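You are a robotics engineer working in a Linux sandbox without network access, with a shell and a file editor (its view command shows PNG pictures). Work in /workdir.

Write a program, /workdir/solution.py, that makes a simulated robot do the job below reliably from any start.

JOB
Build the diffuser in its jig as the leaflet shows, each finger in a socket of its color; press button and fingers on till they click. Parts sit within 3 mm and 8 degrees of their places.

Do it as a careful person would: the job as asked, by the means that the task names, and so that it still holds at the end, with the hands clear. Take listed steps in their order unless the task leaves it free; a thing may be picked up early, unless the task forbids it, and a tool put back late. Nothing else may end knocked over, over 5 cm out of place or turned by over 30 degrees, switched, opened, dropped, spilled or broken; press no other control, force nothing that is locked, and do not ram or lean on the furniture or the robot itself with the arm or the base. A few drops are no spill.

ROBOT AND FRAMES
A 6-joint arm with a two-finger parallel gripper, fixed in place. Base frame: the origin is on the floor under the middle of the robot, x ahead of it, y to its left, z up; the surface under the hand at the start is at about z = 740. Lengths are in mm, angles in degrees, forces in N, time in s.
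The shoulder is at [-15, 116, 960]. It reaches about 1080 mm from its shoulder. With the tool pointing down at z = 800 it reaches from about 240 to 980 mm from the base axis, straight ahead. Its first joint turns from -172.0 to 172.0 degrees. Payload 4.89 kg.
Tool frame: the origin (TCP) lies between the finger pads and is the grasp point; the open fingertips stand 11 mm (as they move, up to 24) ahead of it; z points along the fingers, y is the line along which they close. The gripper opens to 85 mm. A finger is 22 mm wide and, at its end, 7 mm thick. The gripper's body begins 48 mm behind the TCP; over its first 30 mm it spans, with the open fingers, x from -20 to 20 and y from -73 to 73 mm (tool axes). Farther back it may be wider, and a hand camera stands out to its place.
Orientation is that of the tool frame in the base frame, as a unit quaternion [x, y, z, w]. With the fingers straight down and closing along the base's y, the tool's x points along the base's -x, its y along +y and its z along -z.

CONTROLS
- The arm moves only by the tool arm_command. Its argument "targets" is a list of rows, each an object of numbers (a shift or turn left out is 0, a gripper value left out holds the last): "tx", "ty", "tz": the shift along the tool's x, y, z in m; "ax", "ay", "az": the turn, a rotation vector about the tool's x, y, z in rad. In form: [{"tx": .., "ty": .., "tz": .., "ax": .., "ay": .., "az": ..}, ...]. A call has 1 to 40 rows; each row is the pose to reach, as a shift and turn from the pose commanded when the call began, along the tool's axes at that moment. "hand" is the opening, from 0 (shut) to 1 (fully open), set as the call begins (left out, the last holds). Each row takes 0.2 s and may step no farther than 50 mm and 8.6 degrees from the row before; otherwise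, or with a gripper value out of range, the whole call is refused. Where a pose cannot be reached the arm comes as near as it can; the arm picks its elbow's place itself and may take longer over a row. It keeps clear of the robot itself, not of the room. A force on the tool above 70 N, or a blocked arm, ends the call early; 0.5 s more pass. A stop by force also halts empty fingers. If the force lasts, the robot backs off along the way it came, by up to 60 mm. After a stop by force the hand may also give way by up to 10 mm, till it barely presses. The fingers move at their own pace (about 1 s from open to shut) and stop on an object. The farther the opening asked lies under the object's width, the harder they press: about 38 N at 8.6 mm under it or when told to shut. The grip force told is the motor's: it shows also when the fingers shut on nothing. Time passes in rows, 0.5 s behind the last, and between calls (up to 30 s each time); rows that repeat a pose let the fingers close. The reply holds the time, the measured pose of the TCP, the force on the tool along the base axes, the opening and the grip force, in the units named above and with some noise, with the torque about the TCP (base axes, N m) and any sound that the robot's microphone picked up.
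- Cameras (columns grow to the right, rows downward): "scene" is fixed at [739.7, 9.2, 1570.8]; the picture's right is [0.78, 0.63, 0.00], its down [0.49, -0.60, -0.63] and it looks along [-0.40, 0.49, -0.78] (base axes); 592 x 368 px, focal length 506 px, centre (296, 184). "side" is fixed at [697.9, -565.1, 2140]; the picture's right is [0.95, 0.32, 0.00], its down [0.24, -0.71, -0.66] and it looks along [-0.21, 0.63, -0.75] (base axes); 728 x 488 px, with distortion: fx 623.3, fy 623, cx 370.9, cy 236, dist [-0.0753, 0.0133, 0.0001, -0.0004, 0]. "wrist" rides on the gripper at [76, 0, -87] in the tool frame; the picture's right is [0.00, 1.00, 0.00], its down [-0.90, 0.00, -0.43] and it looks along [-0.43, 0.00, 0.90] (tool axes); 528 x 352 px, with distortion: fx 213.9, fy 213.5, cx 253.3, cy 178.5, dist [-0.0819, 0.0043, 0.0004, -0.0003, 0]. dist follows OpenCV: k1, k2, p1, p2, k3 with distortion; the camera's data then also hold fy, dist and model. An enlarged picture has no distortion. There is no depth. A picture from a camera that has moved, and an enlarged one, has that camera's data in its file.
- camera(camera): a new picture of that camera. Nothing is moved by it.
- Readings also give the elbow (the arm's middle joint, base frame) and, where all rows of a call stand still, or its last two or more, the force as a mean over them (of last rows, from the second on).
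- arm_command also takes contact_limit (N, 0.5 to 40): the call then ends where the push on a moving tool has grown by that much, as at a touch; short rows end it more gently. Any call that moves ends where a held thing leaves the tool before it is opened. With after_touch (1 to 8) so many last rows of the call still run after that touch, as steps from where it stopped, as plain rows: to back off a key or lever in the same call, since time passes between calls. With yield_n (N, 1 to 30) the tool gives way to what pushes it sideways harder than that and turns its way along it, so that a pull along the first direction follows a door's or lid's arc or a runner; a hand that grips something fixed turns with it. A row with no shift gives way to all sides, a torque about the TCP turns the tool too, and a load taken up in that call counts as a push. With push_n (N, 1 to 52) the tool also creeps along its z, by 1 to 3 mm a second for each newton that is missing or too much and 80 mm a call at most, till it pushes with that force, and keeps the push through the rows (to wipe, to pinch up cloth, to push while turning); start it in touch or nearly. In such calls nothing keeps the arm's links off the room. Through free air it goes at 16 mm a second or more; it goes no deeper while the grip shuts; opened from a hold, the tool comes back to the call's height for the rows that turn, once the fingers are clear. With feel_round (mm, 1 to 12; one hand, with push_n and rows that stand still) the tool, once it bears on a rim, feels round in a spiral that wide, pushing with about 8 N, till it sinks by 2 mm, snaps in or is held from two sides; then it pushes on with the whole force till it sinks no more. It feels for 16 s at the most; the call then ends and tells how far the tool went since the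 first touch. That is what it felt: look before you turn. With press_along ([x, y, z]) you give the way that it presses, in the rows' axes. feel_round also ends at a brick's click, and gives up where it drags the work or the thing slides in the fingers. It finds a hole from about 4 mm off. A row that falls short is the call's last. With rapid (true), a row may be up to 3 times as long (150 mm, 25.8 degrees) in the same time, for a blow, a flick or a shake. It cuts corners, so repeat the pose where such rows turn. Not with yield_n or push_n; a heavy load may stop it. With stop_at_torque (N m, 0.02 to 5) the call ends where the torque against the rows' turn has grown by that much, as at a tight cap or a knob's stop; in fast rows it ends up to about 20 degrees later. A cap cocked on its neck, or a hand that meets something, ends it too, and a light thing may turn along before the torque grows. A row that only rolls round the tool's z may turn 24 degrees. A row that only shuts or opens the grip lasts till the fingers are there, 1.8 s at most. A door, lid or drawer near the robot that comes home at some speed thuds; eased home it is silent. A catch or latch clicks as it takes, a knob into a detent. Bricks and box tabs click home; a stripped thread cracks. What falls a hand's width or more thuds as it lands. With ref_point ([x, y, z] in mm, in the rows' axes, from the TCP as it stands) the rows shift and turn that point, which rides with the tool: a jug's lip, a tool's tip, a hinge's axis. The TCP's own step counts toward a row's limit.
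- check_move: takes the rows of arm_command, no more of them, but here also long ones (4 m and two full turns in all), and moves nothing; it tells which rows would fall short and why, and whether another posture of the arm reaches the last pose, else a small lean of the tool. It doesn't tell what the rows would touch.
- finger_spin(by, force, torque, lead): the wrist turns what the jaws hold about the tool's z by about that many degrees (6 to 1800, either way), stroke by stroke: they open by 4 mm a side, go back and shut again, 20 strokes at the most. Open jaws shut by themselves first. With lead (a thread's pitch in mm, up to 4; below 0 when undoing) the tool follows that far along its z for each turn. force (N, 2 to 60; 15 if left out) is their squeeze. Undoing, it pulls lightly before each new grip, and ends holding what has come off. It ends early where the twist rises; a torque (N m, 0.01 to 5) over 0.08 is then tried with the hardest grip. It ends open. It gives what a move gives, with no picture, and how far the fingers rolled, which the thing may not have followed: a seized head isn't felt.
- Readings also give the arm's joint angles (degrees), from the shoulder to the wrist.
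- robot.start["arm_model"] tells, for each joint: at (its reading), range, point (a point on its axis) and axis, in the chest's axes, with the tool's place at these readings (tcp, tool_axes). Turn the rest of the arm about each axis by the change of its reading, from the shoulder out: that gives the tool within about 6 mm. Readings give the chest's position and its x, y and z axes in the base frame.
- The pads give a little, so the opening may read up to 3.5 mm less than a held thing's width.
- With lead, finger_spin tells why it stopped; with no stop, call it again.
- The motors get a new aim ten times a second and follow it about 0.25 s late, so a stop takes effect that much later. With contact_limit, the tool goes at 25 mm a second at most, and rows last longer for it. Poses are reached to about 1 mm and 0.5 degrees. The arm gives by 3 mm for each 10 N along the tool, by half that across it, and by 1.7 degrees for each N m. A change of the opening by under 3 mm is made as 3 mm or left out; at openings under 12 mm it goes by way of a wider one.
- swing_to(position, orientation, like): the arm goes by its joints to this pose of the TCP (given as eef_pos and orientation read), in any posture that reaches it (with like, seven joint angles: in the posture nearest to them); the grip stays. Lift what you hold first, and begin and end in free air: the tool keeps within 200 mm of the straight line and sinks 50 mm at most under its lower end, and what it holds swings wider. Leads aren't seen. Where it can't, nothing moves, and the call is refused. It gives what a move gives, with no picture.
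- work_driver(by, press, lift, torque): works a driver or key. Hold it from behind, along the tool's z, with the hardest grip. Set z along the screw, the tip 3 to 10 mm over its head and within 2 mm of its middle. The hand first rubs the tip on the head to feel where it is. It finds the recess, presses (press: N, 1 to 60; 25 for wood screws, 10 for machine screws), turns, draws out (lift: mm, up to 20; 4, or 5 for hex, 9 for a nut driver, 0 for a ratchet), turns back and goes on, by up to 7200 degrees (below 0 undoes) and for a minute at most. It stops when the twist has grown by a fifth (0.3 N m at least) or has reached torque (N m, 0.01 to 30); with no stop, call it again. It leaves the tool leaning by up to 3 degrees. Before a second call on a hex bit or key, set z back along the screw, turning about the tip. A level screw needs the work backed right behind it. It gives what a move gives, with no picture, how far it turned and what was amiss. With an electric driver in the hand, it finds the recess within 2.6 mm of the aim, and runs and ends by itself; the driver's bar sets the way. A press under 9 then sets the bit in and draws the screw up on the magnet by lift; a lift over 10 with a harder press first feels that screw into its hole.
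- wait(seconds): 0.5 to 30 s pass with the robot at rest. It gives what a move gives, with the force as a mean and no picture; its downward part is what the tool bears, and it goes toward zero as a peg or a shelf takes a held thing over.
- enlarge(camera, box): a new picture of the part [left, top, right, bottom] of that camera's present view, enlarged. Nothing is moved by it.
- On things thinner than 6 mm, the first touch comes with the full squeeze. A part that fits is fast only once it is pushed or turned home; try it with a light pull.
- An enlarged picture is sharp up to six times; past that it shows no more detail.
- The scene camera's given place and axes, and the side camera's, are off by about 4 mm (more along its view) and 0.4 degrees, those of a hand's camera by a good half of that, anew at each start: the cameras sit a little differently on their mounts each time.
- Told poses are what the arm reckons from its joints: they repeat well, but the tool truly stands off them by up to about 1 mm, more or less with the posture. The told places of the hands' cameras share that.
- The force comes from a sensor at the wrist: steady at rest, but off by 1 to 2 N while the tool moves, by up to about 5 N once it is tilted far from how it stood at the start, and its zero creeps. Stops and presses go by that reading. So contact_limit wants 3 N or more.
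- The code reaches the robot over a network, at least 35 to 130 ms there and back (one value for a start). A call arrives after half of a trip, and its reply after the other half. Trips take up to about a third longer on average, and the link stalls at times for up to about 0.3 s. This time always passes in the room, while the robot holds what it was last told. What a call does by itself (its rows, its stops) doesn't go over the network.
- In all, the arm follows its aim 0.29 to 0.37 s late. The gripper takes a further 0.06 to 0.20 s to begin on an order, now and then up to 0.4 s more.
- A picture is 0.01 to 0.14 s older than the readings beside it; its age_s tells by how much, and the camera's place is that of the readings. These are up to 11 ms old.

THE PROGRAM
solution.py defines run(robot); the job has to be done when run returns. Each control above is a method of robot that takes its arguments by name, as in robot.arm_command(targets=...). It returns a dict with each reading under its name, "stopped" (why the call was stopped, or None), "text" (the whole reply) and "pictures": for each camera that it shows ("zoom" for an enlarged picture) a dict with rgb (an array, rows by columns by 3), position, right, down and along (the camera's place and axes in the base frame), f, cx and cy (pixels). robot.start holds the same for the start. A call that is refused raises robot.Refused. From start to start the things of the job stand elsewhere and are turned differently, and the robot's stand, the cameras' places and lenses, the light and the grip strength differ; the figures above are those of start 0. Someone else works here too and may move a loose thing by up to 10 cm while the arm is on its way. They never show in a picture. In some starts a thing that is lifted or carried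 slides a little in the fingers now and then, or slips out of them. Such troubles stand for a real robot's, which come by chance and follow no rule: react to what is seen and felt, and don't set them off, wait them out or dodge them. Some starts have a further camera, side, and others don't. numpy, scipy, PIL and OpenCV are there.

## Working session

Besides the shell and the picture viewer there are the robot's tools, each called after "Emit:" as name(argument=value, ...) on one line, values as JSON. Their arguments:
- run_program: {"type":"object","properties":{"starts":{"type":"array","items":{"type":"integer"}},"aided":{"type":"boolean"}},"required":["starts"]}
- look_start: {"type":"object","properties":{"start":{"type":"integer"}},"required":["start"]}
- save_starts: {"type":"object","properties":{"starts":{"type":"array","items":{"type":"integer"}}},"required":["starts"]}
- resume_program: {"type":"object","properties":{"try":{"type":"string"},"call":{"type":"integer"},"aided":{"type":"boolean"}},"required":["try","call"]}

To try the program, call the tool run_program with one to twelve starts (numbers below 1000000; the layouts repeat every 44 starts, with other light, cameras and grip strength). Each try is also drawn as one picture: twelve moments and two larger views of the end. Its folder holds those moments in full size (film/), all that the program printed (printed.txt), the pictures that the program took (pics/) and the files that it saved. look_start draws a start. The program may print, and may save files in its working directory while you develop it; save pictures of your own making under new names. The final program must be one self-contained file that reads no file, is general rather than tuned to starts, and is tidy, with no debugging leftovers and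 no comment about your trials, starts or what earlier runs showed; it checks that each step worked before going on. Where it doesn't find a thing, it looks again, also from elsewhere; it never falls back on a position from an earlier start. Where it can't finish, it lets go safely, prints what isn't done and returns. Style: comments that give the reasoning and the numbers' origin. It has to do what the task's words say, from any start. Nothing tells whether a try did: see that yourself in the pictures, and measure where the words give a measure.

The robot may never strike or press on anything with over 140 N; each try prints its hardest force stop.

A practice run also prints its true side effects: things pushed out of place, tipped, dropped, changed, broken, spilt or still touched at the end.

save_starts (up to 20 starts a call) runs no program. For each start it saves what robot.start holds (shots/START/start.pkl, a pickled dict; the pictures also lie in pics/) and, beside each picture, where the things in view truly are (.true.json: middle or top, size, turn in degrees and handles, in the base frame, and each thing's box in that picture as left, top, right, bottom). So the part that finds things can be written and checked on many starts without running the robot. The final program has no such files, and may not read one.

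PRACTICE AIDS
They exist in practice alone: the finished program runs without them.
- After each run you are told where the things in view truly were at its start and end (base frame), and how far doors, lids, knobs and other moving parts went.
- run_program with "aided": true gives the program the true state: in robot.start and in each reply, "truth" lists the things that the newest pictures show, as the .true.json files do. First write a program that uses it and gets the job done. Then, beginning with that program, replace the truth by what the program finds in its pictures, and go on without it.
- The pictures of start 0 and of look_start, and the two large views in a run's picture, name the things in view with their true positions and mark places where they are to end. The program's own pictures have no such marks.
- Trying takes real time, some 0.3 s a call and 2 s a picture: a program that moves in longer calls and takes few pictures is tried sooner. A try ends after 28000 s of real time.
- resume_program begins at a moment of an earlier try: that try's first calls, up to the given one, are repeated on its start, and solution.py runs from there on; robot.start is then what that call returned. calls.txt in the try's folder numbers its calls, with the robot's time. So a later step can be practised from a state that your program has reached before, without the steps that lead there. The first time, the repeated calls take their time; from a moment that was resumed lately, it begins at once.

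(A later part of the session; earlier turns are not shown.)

View /workdir/dev/m.png

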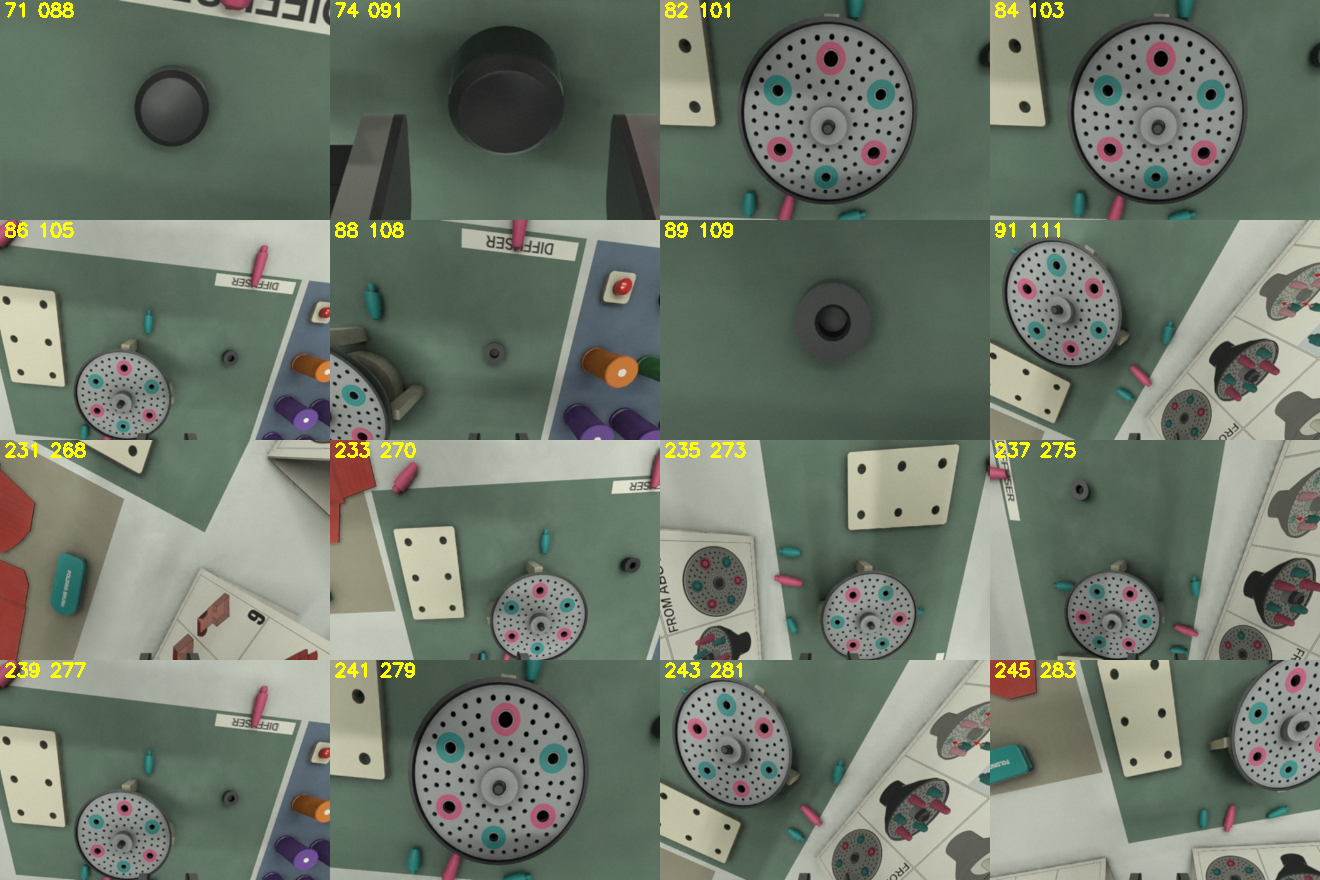

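```bash
cd /workdir/dev; wc -l src/*.py; cat src/10_head.py src/20_vision.py
```

```text
   107 src/10_head.py
   362 src/20_vision.py
   173 src/25_spotting.py
   233 src/30_arm.py
   241 src/40_bench.py
   322 src/50_planner.py
    85 src/60_eyes.py
   322 src/70_worker.py
   272 src/80_job.py
  2117 total
"""Builds the hair-dryer diffuser in its jig.

The leaflet's order is: bowl (it stands in the jig), air baffle over the post,
face plate, centre button, three long pink fingers, three short teal fingers.

The hand's camera does the measuring; it is first calibrated on the six holes
of the finger rack. Fingers lie on the bench but go in upright, so each one is
taken with a leaning hand, swung upright, stood in the rack, and taken again
from above for a straight push into its socket. One that leaves the hand no
room for that is first rolled clear or laid in the open.

Each part is located anew just before it is taken, and counts as fitted only
once it is seen at its place. One that slips out of the hand is sought again
and, if it has toppled, set right on the bench first.

Lengths are in mm, angles in degrees, forces in N. Sizes of parts and of the
station were measured in calibrated close-ups; sizes of the hand come from its
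description and from photographs of it.
"""
import contextlib
import copy
import itertools
from dataclasses import dataclass, replace
from functools import cached_property, lru_cache, partial

import cv2
import numpy as np
from scipy import ndimage
from scipy.optimize import least_squares
from scipy.spatial.transform import Rotation

UP = np.array([0.0, 0.0, 1.0])
NOMINAL_TABLE = 740.0       # from the task; refined by the calibration

# Heights are over the bench top.
RACK_TOP, RACK_HALF, RACK_HOLE = 12.0, np.array([41.0, 66.0]), 5.3
RACK_HOLES = np.array([(x, y, RACK_TOP) for y in (-50, 0, 50) for x in (25, -25)])
RIM_TOP, RIM_RADIUS, RIM_INSIDE, POST_TOP = 92.0, 61.4, 58.6, 112.0
PLATE_FACE, PLATE_RADIUS, SOCKET_CIRCLE, SOCKET_RING = 8.0, 58.5, 40.0, 9.4
PEG, FINGER_RADIUS, BUTTON_RADIUS = 8.0, 7.0, 11.0
# Height of each part's underside when it is home.
SEAT = {"baffle": 56.5, "plate": 79.0, "button": 101.5}
FACE_HOME = SEAT["plate"] + PLATE_FACE

# Outlines as (height, radius). A finger's heights count from its shoulder.
FINGER_PEG = {"pink": [(-8, 3.1), (-6.5, 4.4), (0, 4.4)],
              "teal": [(-8, 2.1), (-6.5, 3.4), (0, 3.4)]}
FINGER_BODY = {"pink": [(0, 6.9), (12, 6.9), (24, 5.9), (34, 4.7), (35.6, 3.1)],
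               "teal": [(0, 6.9), (11.5, 6.9), (18, 5.7), (23.7, 4.1), (24.7, 2.6)]}
BUTTON_BODY = [(0, 10.8), (13.5, 11), (16.3, 9), (17.4, 0.5)]
# The long finger rests on its taper, tip down; the short one lies level.
FINGER_DIP = {"pink": 5.0, "teal": 0.0}
FINGER_TOP = {colour: body[-1][0] for colour, body in FINGER_BODY.items()}
FINGERS = ("pink", "teal")
ORDER = ("baffle", "plate", "button") + FINGERS
# Height of the middle of each part, peg included.
MIDDLE = {"baffle": 12.5, "plate": 11.0, "button": 8.7, **{c: (FINGER_TOP[c] - PEG) / 2 for c in FINGERS}}
# What the pads close on in an upright part: its width, and how low they may go (3 to 4 mm
# over the flange or floor).
HUB = {"baffle": (16, 6.5), "plate": (24, 11.0), "button": (22, 3.5), "pink": (14, 3.0), "teal": (14, 3.0)}
# Things as obstacles: tubes about their axis, as (bottom, top, inner radius, outer radius).
# The bowl is a cone on a collar, so it overhangs the bench. Its post has a shoulder for the baffle.
SOLIDS = {"bowl": [(0, 35, 0, 41), (35, 45, 33, 41), (45, 55, 41, 49), (55, 65, 48, 56),
                   (65, SEAT["plate"], 53, RIM_RADIUS), (65, RIM_TOP, RIM_INSIDE, RIM_RADIUS),
                   (0, SEAT["baffle"], 0, 7), (0, POST_TOP, 0, 4)],
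          "baffle": [(0, 3, 0, 24), (3, 25, 0, 8)],
          "plate": [(0, PLATE_FACE, 0, PLATE_RADIUS), (PLATE_FACE, 22, 0, 12)],
          "button": [(0, 17.4, 0, BUTTON_RADIUS)],
          **{c: [(-PEG, 0, 0, FINGER_PEG[c][-1][1]), (0, FINGER_TOP[c], 0, FINGER_RADIUS)] for c in FINGERS}}
NAMES = {"baffle": "air baffle", "plate": "face plate", "button": "centre button",
         "pink": "long finger", "teal": "short finger"}


class Setback(Exception):
    """A step did not work out; it may be tried again."""


class GiveUp(Exception):
    """The job cannot be finished."""


def heading(angle):
    return np.array([np.cos(np.radians(angle)), np.sin(np.radians(angle)), 0.0])


def bearing(vector):
    return float(np.degrees(np.arctan2(vector[1], vector[0])))


def wrap(angle, period=360.0):
    return (angle + period / 2) % period - period / 2


def norm(vectors):
    return np.linalg.norm(vectors, axis=-1)


def angle_between(a, b):
    return float(np.degrees(np.arctan2(norm(np.cross(a, b)), a @ b)))


def turn(degrees):
    return Rotation.from_rotvec(np.radians(degrees)).as_matrix()


def level(point, z):
    return np.array([point[0], point[1], z], float)


# ---------------------------------------------------------------- pictures

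class View:
    """A picture with its camera; mount is the camera's shift and turn from its told pose."""

    def __init__(self, picture, mount=np.zeros(6), white=np.ones(3)):
        self.told_p = np.array(picture["position"], float)
        axes = np.array([picture["right"], picture["down"], picture["along"]], float).T
        self.told_R = Rotation.from_matrix(axes).as_matrix()
        self.focal = np.array([picture["f"], picture.get("fy") or picture["f"]], float)
        self.centre = np.array([picture["cx"], picture["cy"]], float)
        self.dist = picture.get("dist")
        self.rgb = (np.asarray(picture["rgb"]) / white).astype(np.float32)
        self.burnt = 250 / white        # the camera clips at 255, give or take its grain
        self.size = np.array(self.rgb.shape[1::-1])
        self.remount(mount)

    def remount(self, mount):
        self.p = self.told_p + self.told_R @ mount[:3]
        self.R = self.told_R @ turn(mount[3:])

    def depth(self, points):
        return (points - self.p) @ self.R[:, 2]

    def project(self, points):
        local = (points - self.p) @ self.R
        x, y = np.moveaxis(local[..., :2] / np.maximum(local[..., 2:], 1e-3), -1, 0)
        if self.dist is not None:
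            k1, k2, p1, p2, k3 = self.dist
            rr = np.minimum(x * x + y * y, 3.5)     # the lens model folds back farther out
            k = 1 + k1 * rr + k2 * rr ** 2 + k3 * rr ** 3
            x, y = (x * k + 2 * p1 * x * y + p2 * (rr + 2 * x * x),
                    y * k + 2 * p2 * x * y + p1 * (rr + 2 * y * y))
        return self.centre + self.focal * np.stack([x, y], -1)

    def shows(self, points, margin=0.0):
        pixel = self.project(points)
        return ((pixel > margin) & (pixel < self.size - margin)).all(-1)

    def sample(self, pixels):
        """Colours at a grid of pixel positions; NaN outside the picture."""
        x, y = np.moveaxis(np.clip(pixels - 0.5, -9, 9999).astype(np.float32), -1, 0)
        return cv2.remap(self.rgb, x.copy(), y.copy(), cv2.INTER_LINEAR, borderValue=(np.nan,) * 3)

    def blank(self, points):
        """Takes what lies behind a convex body out of the picture."""
        hull = cv2.convexHull(np.rint(np.clip(self.project(points), -5e3, 5e3)).astype(np.int32))
        self.rgb[cv2.fillConvexPoly(np.zeros(self.rgb.shape[:2], np.uint8), hull, 1) > 0] = np.nan

    def without(self, bodies, rim=2.0):
        """A copy with these bodies (their points) and a rim round them taken out."""
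        view = copy.deepcopy(self)
        for points in bodies:
            view.blank(swollen(points, rim))
        return view

    def from_above(self, centre, half, step):
        """The level plane through centre, to scale: its colours and its points."""
        ticks = np.arange(-half, half + step / 2, step)
        x, y = np.meshgrid(ticks, ticks)
        points = centre + np.stack([x, y, 0 * x], -1)
        return self.sample(self.project(points)), points


def swollen(points, rim):
    return np.concatenate([points + shift for shift in rim * np.r_[np.eye(3), -np.eye(3)]])


def tone(rgb, name):
    """How much of a part's colour a pixel has. Pink is told from the red box by its blue."""
    r, g, b = np.moveaxis(rgb, -1, 0)
    if name == "pink":
        return np.minimum(r - g, 3 * (b - g))
    if name == "teal":
        return np.minimum(g - r, b - r)
    return -g       # "dark"


def purity(rgb, name):
    """Tone apart from brightness: about 0.27 on a finger, under 0.05 on bench and mats."""
    return np.nan_to_num(tone(rgb, name) / (rgb.sum(-1) + 0.1))


def finger_coloured(rgb, colour):
    return purity(rgb, colour) > 0.12


def disc(radius):
    return cv2.getStructuringElement(cv2.MORPH_ELLIPSE, (2 * round(radius) + 1,) * 2)


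def blobs(mask, points, smallest, largest):
    """The points of each connected patch whose area (mm2) lies within the limits."""
    labels, _ = ndimage.label(mask)
    cell = norm(points[0, 1] - points[0, 0]) ** 2
    found = []
    for number, window in enumerate(ndimage.find_objects(labels), 1):
        patch = points[window][labels[window] == number]
        if smallest <= len(patch) * cell <= largest:
            found.append(patch)
    return found


def dark_spots(rgb, points, across, ratio):
    """Mask of spots up to so many mm across that are darker than all round them."""
    step = norm(points[0, 1] - points[0, 0])
    green = cv2.GaussianBlur(np.nan_to_num(rgb[..., 1]), (0, 0), 0.7)
    ground = cv2.morphologyEx(green, cv2.MORPH_CLOSE, disc(across / 2 / step))
    return (green < ratio * ground) & np.isfinite(rgb[..., 1])


# ------------------------------------------------------ fitting the models

def lathe(profile, at=(0.0, 0.0)):
    """Points on the circles of a round piece about the z axis."""
    angle = np.linspace(0, 2 * np.pi, 72, endpoint=False)
    return np.concatenate([np.c_[at[0] + r * np.cos(angle), at[1] + r * np.sin(angle), z + 0 * angle]
                           for z, r in profile])


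def socket_offset(index):
    """Socket 0 is pink and lies on the plate's x axis; the colours alternate."""
    return SOCKET_CIRCLE * heading(60 * index)


def socket_colour(index):
    return ("pink", "teal")[index % 2]


# A model is a list of convex pieces, each with the tone that is higher inside
# its outline than outside ("any" where that depends on what lies behind).
MODELS = {
    "hole": [(lathe([(0, RACK_HOLE)]), "dark")],
    "bowl": [(lathe([(RIM_TOP, RIM_INSIDE)]), "dark"), (lathe([(RIM_TOP, RIM_RADIUS)]), "any")],
    "baffle": [(lathe([(25, 4.5)]), "dark"), (lathe([(25, 8)]), "any"), (lathe([(0, 24), (3, 24)]), "any")],
    "button": [(lathe(BUTTON_BODY), "dark")],
    "hub": [(lathe([(22, 12)]), "any")],
    "plate": [(lathe([(PLATE_FACE, SOCKET_RING)], socket_offset(k)), socket_colour(k)) for k in range(6)],
    **{c: [(lathe(FINGER_PEG[c]), c), (lathe(FINGER_BODY[c]), c)] for c in FINGERS},
}


@dataclass(eq=False)
class Thing:
    """A part and its pose: p is the middle of its underside (a finger's shoulder), R's z its axis."""
    kind: str
    p: np.ndarray
    R: np.ndarray
    match: float = 0.0      # share of the model's outline that the picture confirmed

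    @property
    def axis(self):
        return self.R[:, 2]

    @property
    def upright(self):
        return self.axis[2] > 0.94

    @property
    def lean(self):
        return angle_between(self.axis, UP)

    @property
    def propped(self):
        """Is it the plate, come to rest on something else than its underside?"""
        return self.kind == "plate" and self.lean > 4

    @property
    def middle(self):
        return self.place(MIDDLE[self.kind] * UP)

    def moved(self, change):
        """After a shift along and a turn about its own axes."""
        return Thing(self.kind, self.p + self.R @ change[:3], self.R @ turn(change[3:]))

    def place(self, points):
        return self.p + points @ self.R.T

    def own(self, points):
        """Points in its own coordinates."""
        return (points - self.p) @ self.R

    def carried_by(self, tool):
        """From the tool's coordinates to the room's."""
        return Thing(self.kind, tool.place(self.p), tool.R @ self.R, self.match)

    def seen_from(self, tool):
        """From the room's coordinates to the tool's."""
        return Thing(self.kind, tool.own(self.p), tool.R.T @ self.R, self.match)


def outline(view, thing):
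    """Points along the model's visible outline: (own coordinates, outward normals, tone) a piece."""
    pieces = MODELS[thing.kind]
    pixels = [view.project(thing.place(points)).astype(np.float32) for points, _ in pieces]
    hulls = [cv2.convexHull(pixel, returnPoints=False)[:, 0] for pixel in pixels]
    scale = view.focal[0] / view.depth(thing.p)
    for k, (points, name) in enumerate(pieces):
        loop = np.append(hulls[k], hulls[k][0])
        edges = np.diff(pixels[k][loop], axis=0)
        run = np.append(0, np.cumsum(norm(edges)))
        at = np.linspace(0, run[-1], int(np.clip(run[-1] / scale / 0.8, 24, 120)), endpoint=False)
        own = np.stack([np.interp(at, run, column) for column in points[loop].T], -1)
        edge = edges[np.searchsorted(run, at, "right") - 1]
        normals = np.c_[edge[:, 1], -edge[:, 0]] / norm(edge)[:, None]
        pixel = view.project(thing.place(own))
        normals *= np.sign(((pixel - pixel.mean(0)) * normals).sum(1))[:, None]
        keep = np.ones(len(own), bool)
        if thing.kind in FINGERS:           # peg and body each cover a stretch of the other
            other = pixels[1 - k][hulls[1 - k]]
            keep = np.array([cv2.pointPolygonTest(other, tuple(u), True) < -0.4 * scale for u in pixel])
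        if keep.any():
            yield own[keep], normals[keep], name


def find_edges(view, thing, span):
    """Seeks the picture's edge within span mm of each outline point.

    Gives the points, their normals, the edge pixels, px per mm, which are real edges,
    and which are in sight at all.
    """
    found = []
    offsets = np.arange(-span - 1, span + 1.01, 0.05)
    for own, normals, name in outline(view, thing):
        world = thing.place(own)
        scale = view.focal[0] / view.depth(world)
        line = view.project(world)[:, None] + (normals * scale[:, None])[:, None] * offsets[:, None]
        colours = view.sample(line)
        blur = max(0.2, 1.2 / scale.mean()) / 0.05
        change = partial(ndimage.gaussian_filter1d, sigma=blur, axis=1, order=1)
        # White on white may burn out in all channels but one, or in all.
        slope = abs(change(colours)).max(-1) if name == "any" else -change(tone(colours, name))
        in_sight = np.isfinite(slope[:, len(offsets) // 2]) & ~(colours > view.burnt).all((1, 2))
        slope = np.nan_to_num(slope)
        peaks = (slope[:, 1:-1] >= slope[:, :-2]) & (slope[:, 1:-1] > slope[:, 2:])
        best = 1 + (slope[:, 1:-1] * peaks * np.exp(-0.5 * (offsets[1:-1] / span) ** 2)).argmax(1)
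        rows = np.arange(len(own))
        # An edge is a step of at least 3.5 % of the bench's white; grain stays under that.
        step = slope[rows, best] * blur * np.sqrt(2 * np.pi)
        found.append((own, normals, line[rows, best], scale, in_sight & (step > 0.035), in_sight))
    return [np.concatenate(column) for column in zip(*found)]


def track(views, guess, freedom, spans=(3.0, 1.5, 0.8, 0.6)):
    """Fits a thing's outline to the pictures' edges.

    freedom is how far the guess may be off: mm along, then degrees about, its own axes.
    """
    change, freedom = np.zeros(6), np.array(freedom, float)
    for span in spans:
        edges = [find_edges(view, guess.moved(change), span) for view in views]
        real, in_sight = (np.concatenate([e[k] for e in edges]) for k in (4, 5))

        def gaps(trial):
            thing = guess.moved(trial)
            return np.concatenate([((view.project(thing.place(own)) - seen) * normals).sum(1) / scale
                                   for view, (own, normals, seen, scale, _, _) in zip(views, edges)])

        def errors(trial):
            # Far edges belong to something else and count for less and less. Neighbouring
            # points err alike, so each is trusted to 0.5 mm only against the guess.
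            gap, soft = gaps(trial)[real], span / 3
            return np.append(np.sign(gap) * soft * np.sqrt(np.log1p((gap / soft) ** 2)) / 0.5,
                             trial / freedom)

        change = least_squares(errors, change, x_scale=np.minimum(freedom, 1), max_nfev=15).x
    thing = guess.moved(change)
    thing.match = float(np.sum(real & (abs(gaps(change)) < 0.4)) / max(in_sight.sum(), len(real) / 4))
    return thing


# Freedoms of a thing that stands, of a plate, of a finger that lies (its x is down), and of anything.
STANDING, FLAT = (9, 9, 0.1, 0.1, 0.1, 0.1), (9, 9, 0.1, 0.1, 0.1, 20)
LYING, FREE = (0.1, 9, 9, 30, 0.2, 0.1), (9, 9, 9, 30, 30, 5)
# On the post; the button's one outline cannot tell height and lean as well.
ON_POST = {"baffle": (3, 3, 9, 3, 3, 0.1), "plate": (3, 3, 9, 3, 3, 9), "button": (2, 2, 0.1, 0.1, 0.1, 0.1)}


def resting_freedom(part):
    return FREE if part.propped else FLAT if part.kind == "plate" else STANDING if abs(part.axis[2]) > 0.94 else LYING


def lying_finger(colour, shoulder, angle, floor):
    """A finger at rest on a floor, its tip toward angle."""
    dip = FINGER_DIP[colour]
    rise = FINGER_RADIUS * np.cos(np.radians(dip)) + FINGER_BODY[colour][1][0] * np.sin(np.radians(dip))
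    return Thing(colour, level(shoulder, floor + rise), turn(angle * UP) @ turn([0, 90 + dip, 0]))


def floor_under(finger):
    """The floor that a finger would lie flat on."""
    return finger.p[2] - lying_finger(finger.kind, finger.p, 0, 0.0).p[2]


def lies_flat(finger):
    return abs(finger.lean - 90 - FINGER_DIP[finger.kind]) < 4


def part_along(kind, middle, axis):
    R = turn(bearing(axis) * UP) @ turn([0, angle_between(axis, UP), 0])
    return Thing(kind, middle - MIDDLE[kind] * R[:, 2], R)


def rest_poses(rough):
    """The ways in which a part that was spotted from afar may rest."""
    if rough.kind == "button":
        floor = level(rough.middle, solid_points(rough)[:, 2].min())
        return [Thing("button", floor, np.eye(3))] + [part_along("button", floor + BUTTON_RADIUS * UP, heading(angle))
                                                      for angle in range(0, 360, 30)]
    if rough.upright or rough.propped:
        return [rough]
    shoulder = rough.place(2 * MIDDLE[rough.kind] * UP)     # a finger's patch of colour can be read end for end
    return [rough, lying_finger(rough.kind, shoulder, bearing(-rough.axis), floor_under(rough))]


def best_rest_pose(view, rough):
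    best = max((track([view], guess, resting_freedom(guess)) for guess in rest_poses(rough)), key=lambda fit: fit.match)
    if best.kind == "button" and best.upright:
        # On its dome it has much the same outline, but shows its bore, which is as wide as the rack's holes.
        bore = Thing("hole", best.place(2 * MIDDLE["button"] * UP), np.eye(3))
        if track([view], bore, ON_POST["button"]).match > 0.6:
            return track([view], part_along("button", best.middle, -UP), STANDING)
    return best


def fingers_from_silhouettes(views, rough):
    """Likely poses of a finger that may stand, lie or lean any way, from views of two sides."""
    colour, patches = rough.kind, []
    for view in views:
        mask = ndimage.binary_opening(finger_coloured(view.rgb, colour), disc(2))
        if not mask.any():
            return []
        labels, _ = ndimage.label(mask)
        pixels = np.argwhere(mask)[:, ::-1] + 0.5
        # The patch with the most colour within a finger's length of where it is expected.
        reach = 25 * view.focal[0] / view.depth(rough.middle)
        weights = np.exp(-(norm(pixels - view.project(rough.middle)) / reach) ** 2)
        pixels = pixels[labels[mask] == np.bincount(labels[mask], weights).argmax()]
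        patches.append(pixels[::len(pixels) // 200 + 1])
    means = np.array([patch.mean(0) for patch in patches])
    middle = least_squares(lambda p: np.ravel([view.project(p) for view in views] - means), rough.middle).x
    # The finger is a row of balls here. They should cover the patches, and lie on them.
    heights = np.linspace(-PEG + 3, FINGER_TOP[colour] - 3, 10)
    radii = np.interp(heights, *np.transpose(FINGER_PEG[colour] + FINGER_BODY[colour]))
    random = np.random.default_rng(0)
    axes, middles = random.normal(size=(600, 3)), middle + random.normal(0, 2, (600, 3))
    for spread in (0.3, 0.15, 0.08, 0.0):
        axes /= norm(axes)[:, None]
        balls = middles[:, None] + (heights - MIDDLE[colour])[:, None] * axes[:, None]
        scores = 0
        for view, patch in zip(views, patches):
            centres, scale = view.project(balls), view.focal[0] / view.depth(middle)
            gaps = norm(centres[:, :, None] - patch) / scale
            colours = view.sample(centres)
            scores += (gaps < radii[:, None] + 0.5).any(1).mean(1)
            scores += np.where(np.isfinite(colours[..., 0]), finger_coloured(colours, colour), 0.7).mean(1)
        best = np.repeat(np.argsort(-scores)[:20], 30)
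        axes = axes[best] + random.normal(0, spread, (600, 3))
        middles = middles[best] + random.normal(0, 12 * spread, (600, 3))
    return [part_along(colour, middles[k], way * axes[k]) for k in (0, 150, 300) for way in (1, -1)]
```

```bash
cd /workdir/dev; cat src/25_spotting.py src/60_eyes.py
```

```text
# ------------------------------------------------- spotting things from afar

def spot_rack(view, table, robot_at):
    """The rack, a 2 x 3 grid of holes in a board paler than its mat, or None."""
    middle = view.p + view.R[:, 2] * (table + RACK_TOP - view.p[2]) / view.R[2, 2]
    step = max(0.8, 0.7 * view.depth(middle) / view.focal[0])
    rgb, points = view.from_above(middle, 400 * step, step)
    spots = np.reshape([patch.mean(0) for patch in blobs(dark_spots(rgb, points, 24, 0.75), points, 35, 260)], (-1, 3))
    board = np.array([(x, y, RACK_TOP) for x in (-33, 0, 33) for y in (-60, -25, 25, 60)])
    around = np.array([(x, y, 0) for x in (-56, 0, 56) for y in (-82, -25, 25, 82) if x or abs(y) > 80])
    best, best_score = None, 0.0
    for a, b in zip(*np.nonzero(abs(norm(spots[:, None] - spots) - 50) < 4)):
        R = turn((bearing(spots[b] - spots[a]) - 90) * UP)
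        if R[:, 1] @ (spots[a] - robot_at) < 0:     # its y axis is the one that leads away from the robot
            continue
        for hole in RACK_HOLES[:4]:
            rack = Thing("rack", spots[a] - R @ hole, R)
            gaps = norm(rack.place(RACK_HOLES)[:, None] - spots)
            hits = gaps.min(1) < 5
            if hits.sum() < 4:                      # fingers may stand in a hole or two
                continue
            pale, dim = (np.nan_to_num(view.sample(view.project(rack.place(grid))[None])[0, :, 1])
                         for grid in (board, around))
            contrast = np.percentile(pale, 20) / (np.median(dim) + 1e-3)
            score = hits.sum() + min(contrast, 2)
            if contrast > 1.25 and score > best_score:
                seen, own = spots[gaps.argmin(1)][hits], RACK_HOLES[hits]
                twist = np.sum(((seen - seen.mean(0)) @ [1, 1j, 0]) * np.conj((own - own.mean(0)) @ [1, 1j, 0]))
                R_fit = turn(np.degrees(np.angle(twist)) * UP)
                best, best_score = Thing("rack", seen.mean(0) - R_fit @ own.mean(0), R_fit), score
    return best


def spot_plates(rgb, points, floor):
    """Plates, by their ring of pink and teal sockets 40 mm apart."""
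    rings = {colour: np.reshape([patch.mean(0) for patch in blobs(purity(rgb, colour) > 0.1, points, 70, 340)], (-1, 3))
             for colour in FINGERS}
    found = []
    for pink in rings["pink"]:
        for teal in rings["teal"][abs(norm(rings["teal"] - pink) - SOCKET_CIRCLE) < 4]:
            for side in (120, -120):
                angle = bearing(teal - pink) + side
                plate = Thing("plate", level(pink - SOCKET_CIRCLE * heading(angle), floor), turn(angle * UP))
                hits = sum(norm((rings[socket_colour(k)] - plate.place(socket_offset(k)))[:, :2]).min() < 6
                           for k in range(6))
                if hits >= 4 and all(norm(other.p - plate.p) > 30 for other in found):
                    found.append(plate)
    return found


def spot_propped_plates(view, table):
    """A plate that is not flat on the bench. From any side, the teal rings lie opposite the pink ones."""
    pixels = np.dstack(np.meshgrid(*map(np.arange, view.size))) + 0.5
    pink, teal = (np.reshape([patch.mean(0) for patch in blobs(mask, pixels, 25, 9999)], (-1, 2))
                  for mask in (purity(view.rgb, colour) > 0.1 for colour in FINGERS))
    sockets = np.array([socket_offset(k) + PLATE_FACE * UP for k in (0, 2, 4, 3, 5, 1)])
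    fits = []
    for three in map(np.array, itertools.combinations(pink, 3) if len(teal) else ()):
        three = three[::1 if np.linalg.det(three[1:] - three[0]) < 0 else -1]      # anticlockwise: seen from its face
        size = norm(three - three.mean(0)).max()
        gaps = norm((2 * three.mean(0) - three)[:, None] - teal)
        if gaps.min(1).max() < 0.3 * size and len(set(gaps.argmin(1))) == 3:      # perspective shifts them a little
            rings = np.r_[three, teal[gaps.argmin(1)]]
            for R, p in zip(*cv2.solvePnPGeneric(sockets, (rings - view.centre) / view.focal, np.eye(3), None,
                                                 flags=cv2.SOLVEPNP_IPPE)[1:3]):
                plate = Thing("plate", view.p + view.R @ p[:, 0], view.R @ cv2.Rodrigues(R)[0])
                fits.append((norm(view.project(plate.place(sockets)) - rings).max() / size, plate))
    # The leaflet's pictures of it are smaller than life, so they seem to lie under the bench.
    plates = [track([view], plate, FREE) for miss, plate in fits if miss < 0.08 and plate.p[2] > table - 10]
    best = max(plates, key=lambda plate: plate.match, default=None)
    return [best] if best and best.match > 0.6 and (best.propped or best.p[2] > table + 9) else []


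@lru_cache(maxsize=None)
def finger_stencil(colour, angle):
    """A lying finger from above at 1 px a mm, shoulder in the middle: positive on it, negative round it."""
    shape = np.zeros((81, 81), np.uint8)
    finger = lying_finger(colour, np.zeros(3), angle, 0.0)
    for points, _ in MODELS[colour]:
        corners = np.rint((finger.place(points)[:, :2] + 40) * 16).astype(np.int32)
        cv2.fillConvexPoly(shape, cv2.convexHull(corners), 1, shift=4)
    border = cv2.dilate(shape, disc(3)) - shape
    return ((shape - 0.6 * border) / shape.sum()).astype(np.float32)


def spot_fingers(rgb, points, colour, floor, least=0.55):
    """Lying fingers in a top view at 1 px a mm. A patch may hold several that touch."""
    labels, _ = ndimage.label(finger_coloured(rgb, colour))
    found = []
    for number, window in enumerate(ndimage.find_objects(labels), 1):
        window = tuple(slice(max(side.start - 5, 0), side.stop + 5) for side in window)
        mask, places = (labels[window] == number).astype(np.float32), points[window]
        while 150 < mask.sum() < 1900:      # from half a short finger to three long ones
            scores = [cv2.filter2D(mask, -1, finger_stencil(colour, angle), borderType=cv2.BORDER_CONSTANT)
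                      for angle in range(0, 360, 10)]
            k, row, column = np.unravel_index(np.argmax(scores), np.shape(scores))
            if scores[k][row, column] < least:
                break
            found.append(lying_finger(colour, places[row, column], 10 * k, floor))
            mask[distance_to(found[-1], places) < 2] = 0
    return found


def spot_strays(rgb, points, floor, smallest):
    """Patches of a finger's colour of any shape; each is taken for a finger on its peg for now."""
    return [Thing(colour, level(patch.mean(0), floor + PEG), np.eye(3)) for colour in FINGERS
            for patch in blobs(ndimage.binary_opening(finger_coloured(rgb, colour), disc(2)), points, smallest, 1200)]


def socket_filled(view, socket):
    """An empty socket has a dark mouth in its coloured ring; a finger covers it."""
    mouth, ring = (np.nanmedian(tone(view.sample(view.project(socket.place(lathe([(0, radius)])))[None]), socket.kind))
                   for radius in (1.0, SOCKET_RING - 1))
    return bool(mouth > 0.4 * ring)


def spot_standing_fingers(view, holes):
    """Fingers that stand in these holes: their colour shows all along the axis."""
    found = []
    for hole in holes:
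        for colour in FINGERS:
            pixels = view.project(hole + np.linspace(0, FINGER_TOP[colour], 8)[:, None] * UP)
            if np.mean(finger_coloured(view.sample(pixels[None]), colour)) > 0.8:
                found.append(Thing(colour, hole, np.eye(3)))
    return found


def spot_buttons(rgb, points, floor):
    """A grey patch with paler or more coloured ground all round it. Its gloss can be as bright as the mat."""
    smooth = cv2.GaussianBlur(rgb, (0, 0), 1.0)
    pale, coloured = smooth[..., 1], np.ptp(smooth, axis=-1) / (smooth.mean(-1) + 0.1)      # about 0.13 on the mat
    # In any pose the patch is over 12 mm across; seen aslant it reaches up to 18 mm from its middle.
    palest, most_coloured = (cv2.dilate(np.nan_to_num(layer, nan=9), disc(6)) for layer in (pale, coloured))
    rows, columns = np.nonzero((palest < 0.85) & (most_coloured < 0.11))
    ring = np.rint(lathe([(0, 18)])[::4, :2]).astype(int) + 18
    ground = [np.pad(layer, 18, constant_values=np.nan)[rows + ring[:, :1], columns + ring[:, 1:]]
              for layer in (pale, coloured)]
    differs = (ground[0] > 1.25 * palest[rows, columns]) | (ground[1] > most_coloured[rows, columns] + 0.05)
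    mask = np.zeros(pale.shape, bool)
    mask[rows, columns] = differs.sum(0) >= 0.8 * np.maximum(np.isfinite(ground[0]).sum(0), 10)
    return [Thing("button", level(patch.mean(0), floor), np.eye(3)) for patch in blobs(mask, points, 12, 300)]


def spot_baffles(rgb, points, floor):
    """The baffle shows best by its dark bore (64 mm2) in a pale hub."""
    colourless = ~finger_coloured(rgb, "pink") & ~finger_coloured(rgb, "teal")
    mask = dark_spots(rgb, points, 13, 0.5) & ndimage.binary_erosion(colourless, disc(4))
    return [Thing("baffle", level(patch.mean(0), floor), np.eye(3)) for patch in blobs(mask, points, 30, 100)
            if norm(patch - patch.mean(0)).max() < 1.6 * np.sqrt(len(patch) / np.pi)]       # about round


def box_distance(excess):
    """Signed distance from a box, given by how much points exceed it along each axis."""
    return norm(np.maximum(excess, 0)) + np.minimum(excess.max(-1), 0)


def distance_to(thing, points):
    own = thing.own(points)
    r, z = norm(own[..., :2]), own[..., 2]
    return np.min([box_distance(np.stack([np.maximum(r - outer, inner - r) if inner else r - outer,
                                          np.maximum(bottom - z, z - top)], -1))
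                   for bottom, top, inner, outer in SOLIDS[thing.kind]], axis=0)


def extents(kind):
    """A part's bottom and top along its axis, and its greatest width."""
    return SOLIDS[kind][0][0], SOLIDS[kind][-1][1], 2 * max(outer for *_, outer in SOLIDS[kind])


def solid_points(thing):
    return thing.place(lathe([(z, outer) for bottom, top, _, outer in SOLIDS[thing.kind] for z in (bottom, top)])[::3])


# ---------------------------------------------------------- the hand's camera

CREAM = np.array([1.12, 1.08, 1.0])     # the rack's colour against the bench's white


class Eyes:
    """Takes pictures with the hand's camera, corrected for its mount and colour cast."""

    def __init__(self, robot, arm):
        self.robot, self.arm = robot, arm
        self.mount, self.white = np.zeros(6), np.full(3, 170.0)
        self.lens = View(robot.start["pictures"]["wrist"])      # kept in tool coordinates
        self.lens.p, self.lens.R = CAMERA_AT, arm.tool.R.T @ self.lens.R
        self.offsets = []

    def view(self, reply):
        """The told camera place can stand 2 mm off the told tool, the same way in any pose.

        Turning the hand would double that error, so it is taken out; the mean is free of noise.
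        """
        self.arm.reading = {**self.arm.reading, **reply}
        picture, = reply["pictures"].values()
        self.offsets.append(picture["position"] - self.arm.tool.place(CAMERA_AT))
        return View({**picture, "position": picture["position"] - np.mean(self.offsets, 0)}, self.mount, self.white)

    def whole(self):
        return self.view(self.robot.camera(camera="wrist"))

    def zoom(self, points, lowest_row=np.inf):
        """An enlargement round the points; past six times it would show no more."""
        pixels = self.lens.project(self.arm.tool.own(points))
        pixels = np.clip(pixels, 0, np.minimum(self.lens.size, (np.inf, lowest_row)))
        low, high = pixels.min(0), pixels.max(0)
        half = self.lens.size / 2 * np.clip(((high - low + 8) / self.lens.size).max(), 1 / 6, 1)
        middle = np.clip((low + high) / 2, half, self.lens.size - half)
        box = np.rint(np.r_[middle - half, middle + half]).astype(int).tolist()
        return self.view(self.robot.enlarge(camera="wrist", box=box))

    def patch(self, centre, radius):
        """A picture of the bench round a point."""
        return self.zoom(centre + lathe([(0, radius)]), self.lens.centre[1] + TIP_LINE * self.lens.focal[1])

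    def close_up(self, thing, rim=5.0):
        """A picture of a thing, with the hand's own fingers blanked out."""
        view = self.zoom(swollen(solid_points(thing), rim))
        gap, tip = self.arm.width / 2 - 0.8, tip_lead(self.arm.width) + 0.8
        for low, high in (((-12, gap, tip - 40), (12, gap + 17, tip)), ((-20, gap + 2, -60), (20, gap + 34, tip - 40))):
            for side in (1, -1):
                view.blank(self.arm.tool.place(box_points(low, high, 99) * [1, side, 1]))
        return view

    def balance(self, view, rack):
        board = view.from_above(rack.p + RACK_TOP * UP, 30, 2.0)[0]
        self.white = self.white * np.nanmedian(board, axis=(0, 1)) / CREAM

    @staticmethod
    def sight_holes(view, rack):
        """The numbers of the rack's open holes in a picture, and their pixels."""
        rgb, points = view.from_above(rack.p + RACK_TOP * UP, 80, 0.5)
        spots = [patch.mean(0) for patch in blobs(dark_spots(rgb, points, 20, 0.75), points, 55, 130)]
        holes, sighted = rack.place(RACK_HOLES), {}
        for spot in spots:
            number = int(norm(holes - spot).argmin())
            hole = track([view], Thing("hole", spot, np.eye(3)), STANDING, (1.5, 0.8, 0.6))
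            if norm(holes[number] - spot) < 15 and hole.match > 0.8:
                sighted[number] = view.project(hole.p)
        return sighted

    def calibrate(self, sightings, rack):
        """Solves for the mount and the rack's pose so that all pictures agree on the holes."""
        def errors(values):
            holes = rack.moved(np.r_[values[6:9], 0, 0, values[9]]).place(RACK_HOLES)
            misses = []
            for view, sighted in sightings:
                view.remount(values[:6])
                misses += [(view.project(holes[k]) - pixel) * view.depth(holes[k]) / view.focal
                           for k, pixel in sighted.items()]
            # Holes are found to 0.2 mm; the task gives the mount as off by about 2.5 mm and 0.25 degrees.
            return np.r_[np.ravel(misses) / 0.2, values / [2.5, 2.5, 4, 0.25, 0.25, 0.25, 30, 30, 10, 10]]

        fit = least_squares(errors, np.r_[self.mount, np.zeros(4)], loss="soft_l1", f_scale=2.0)
        self.mount = fit.x[:6]
        return rack.moved(np.r_[fit.x[6:9], 0, 0, fit.x[9]]), 0.2 * np.sqrt(np.mean(fit.fun[:-10] ** 2))
```

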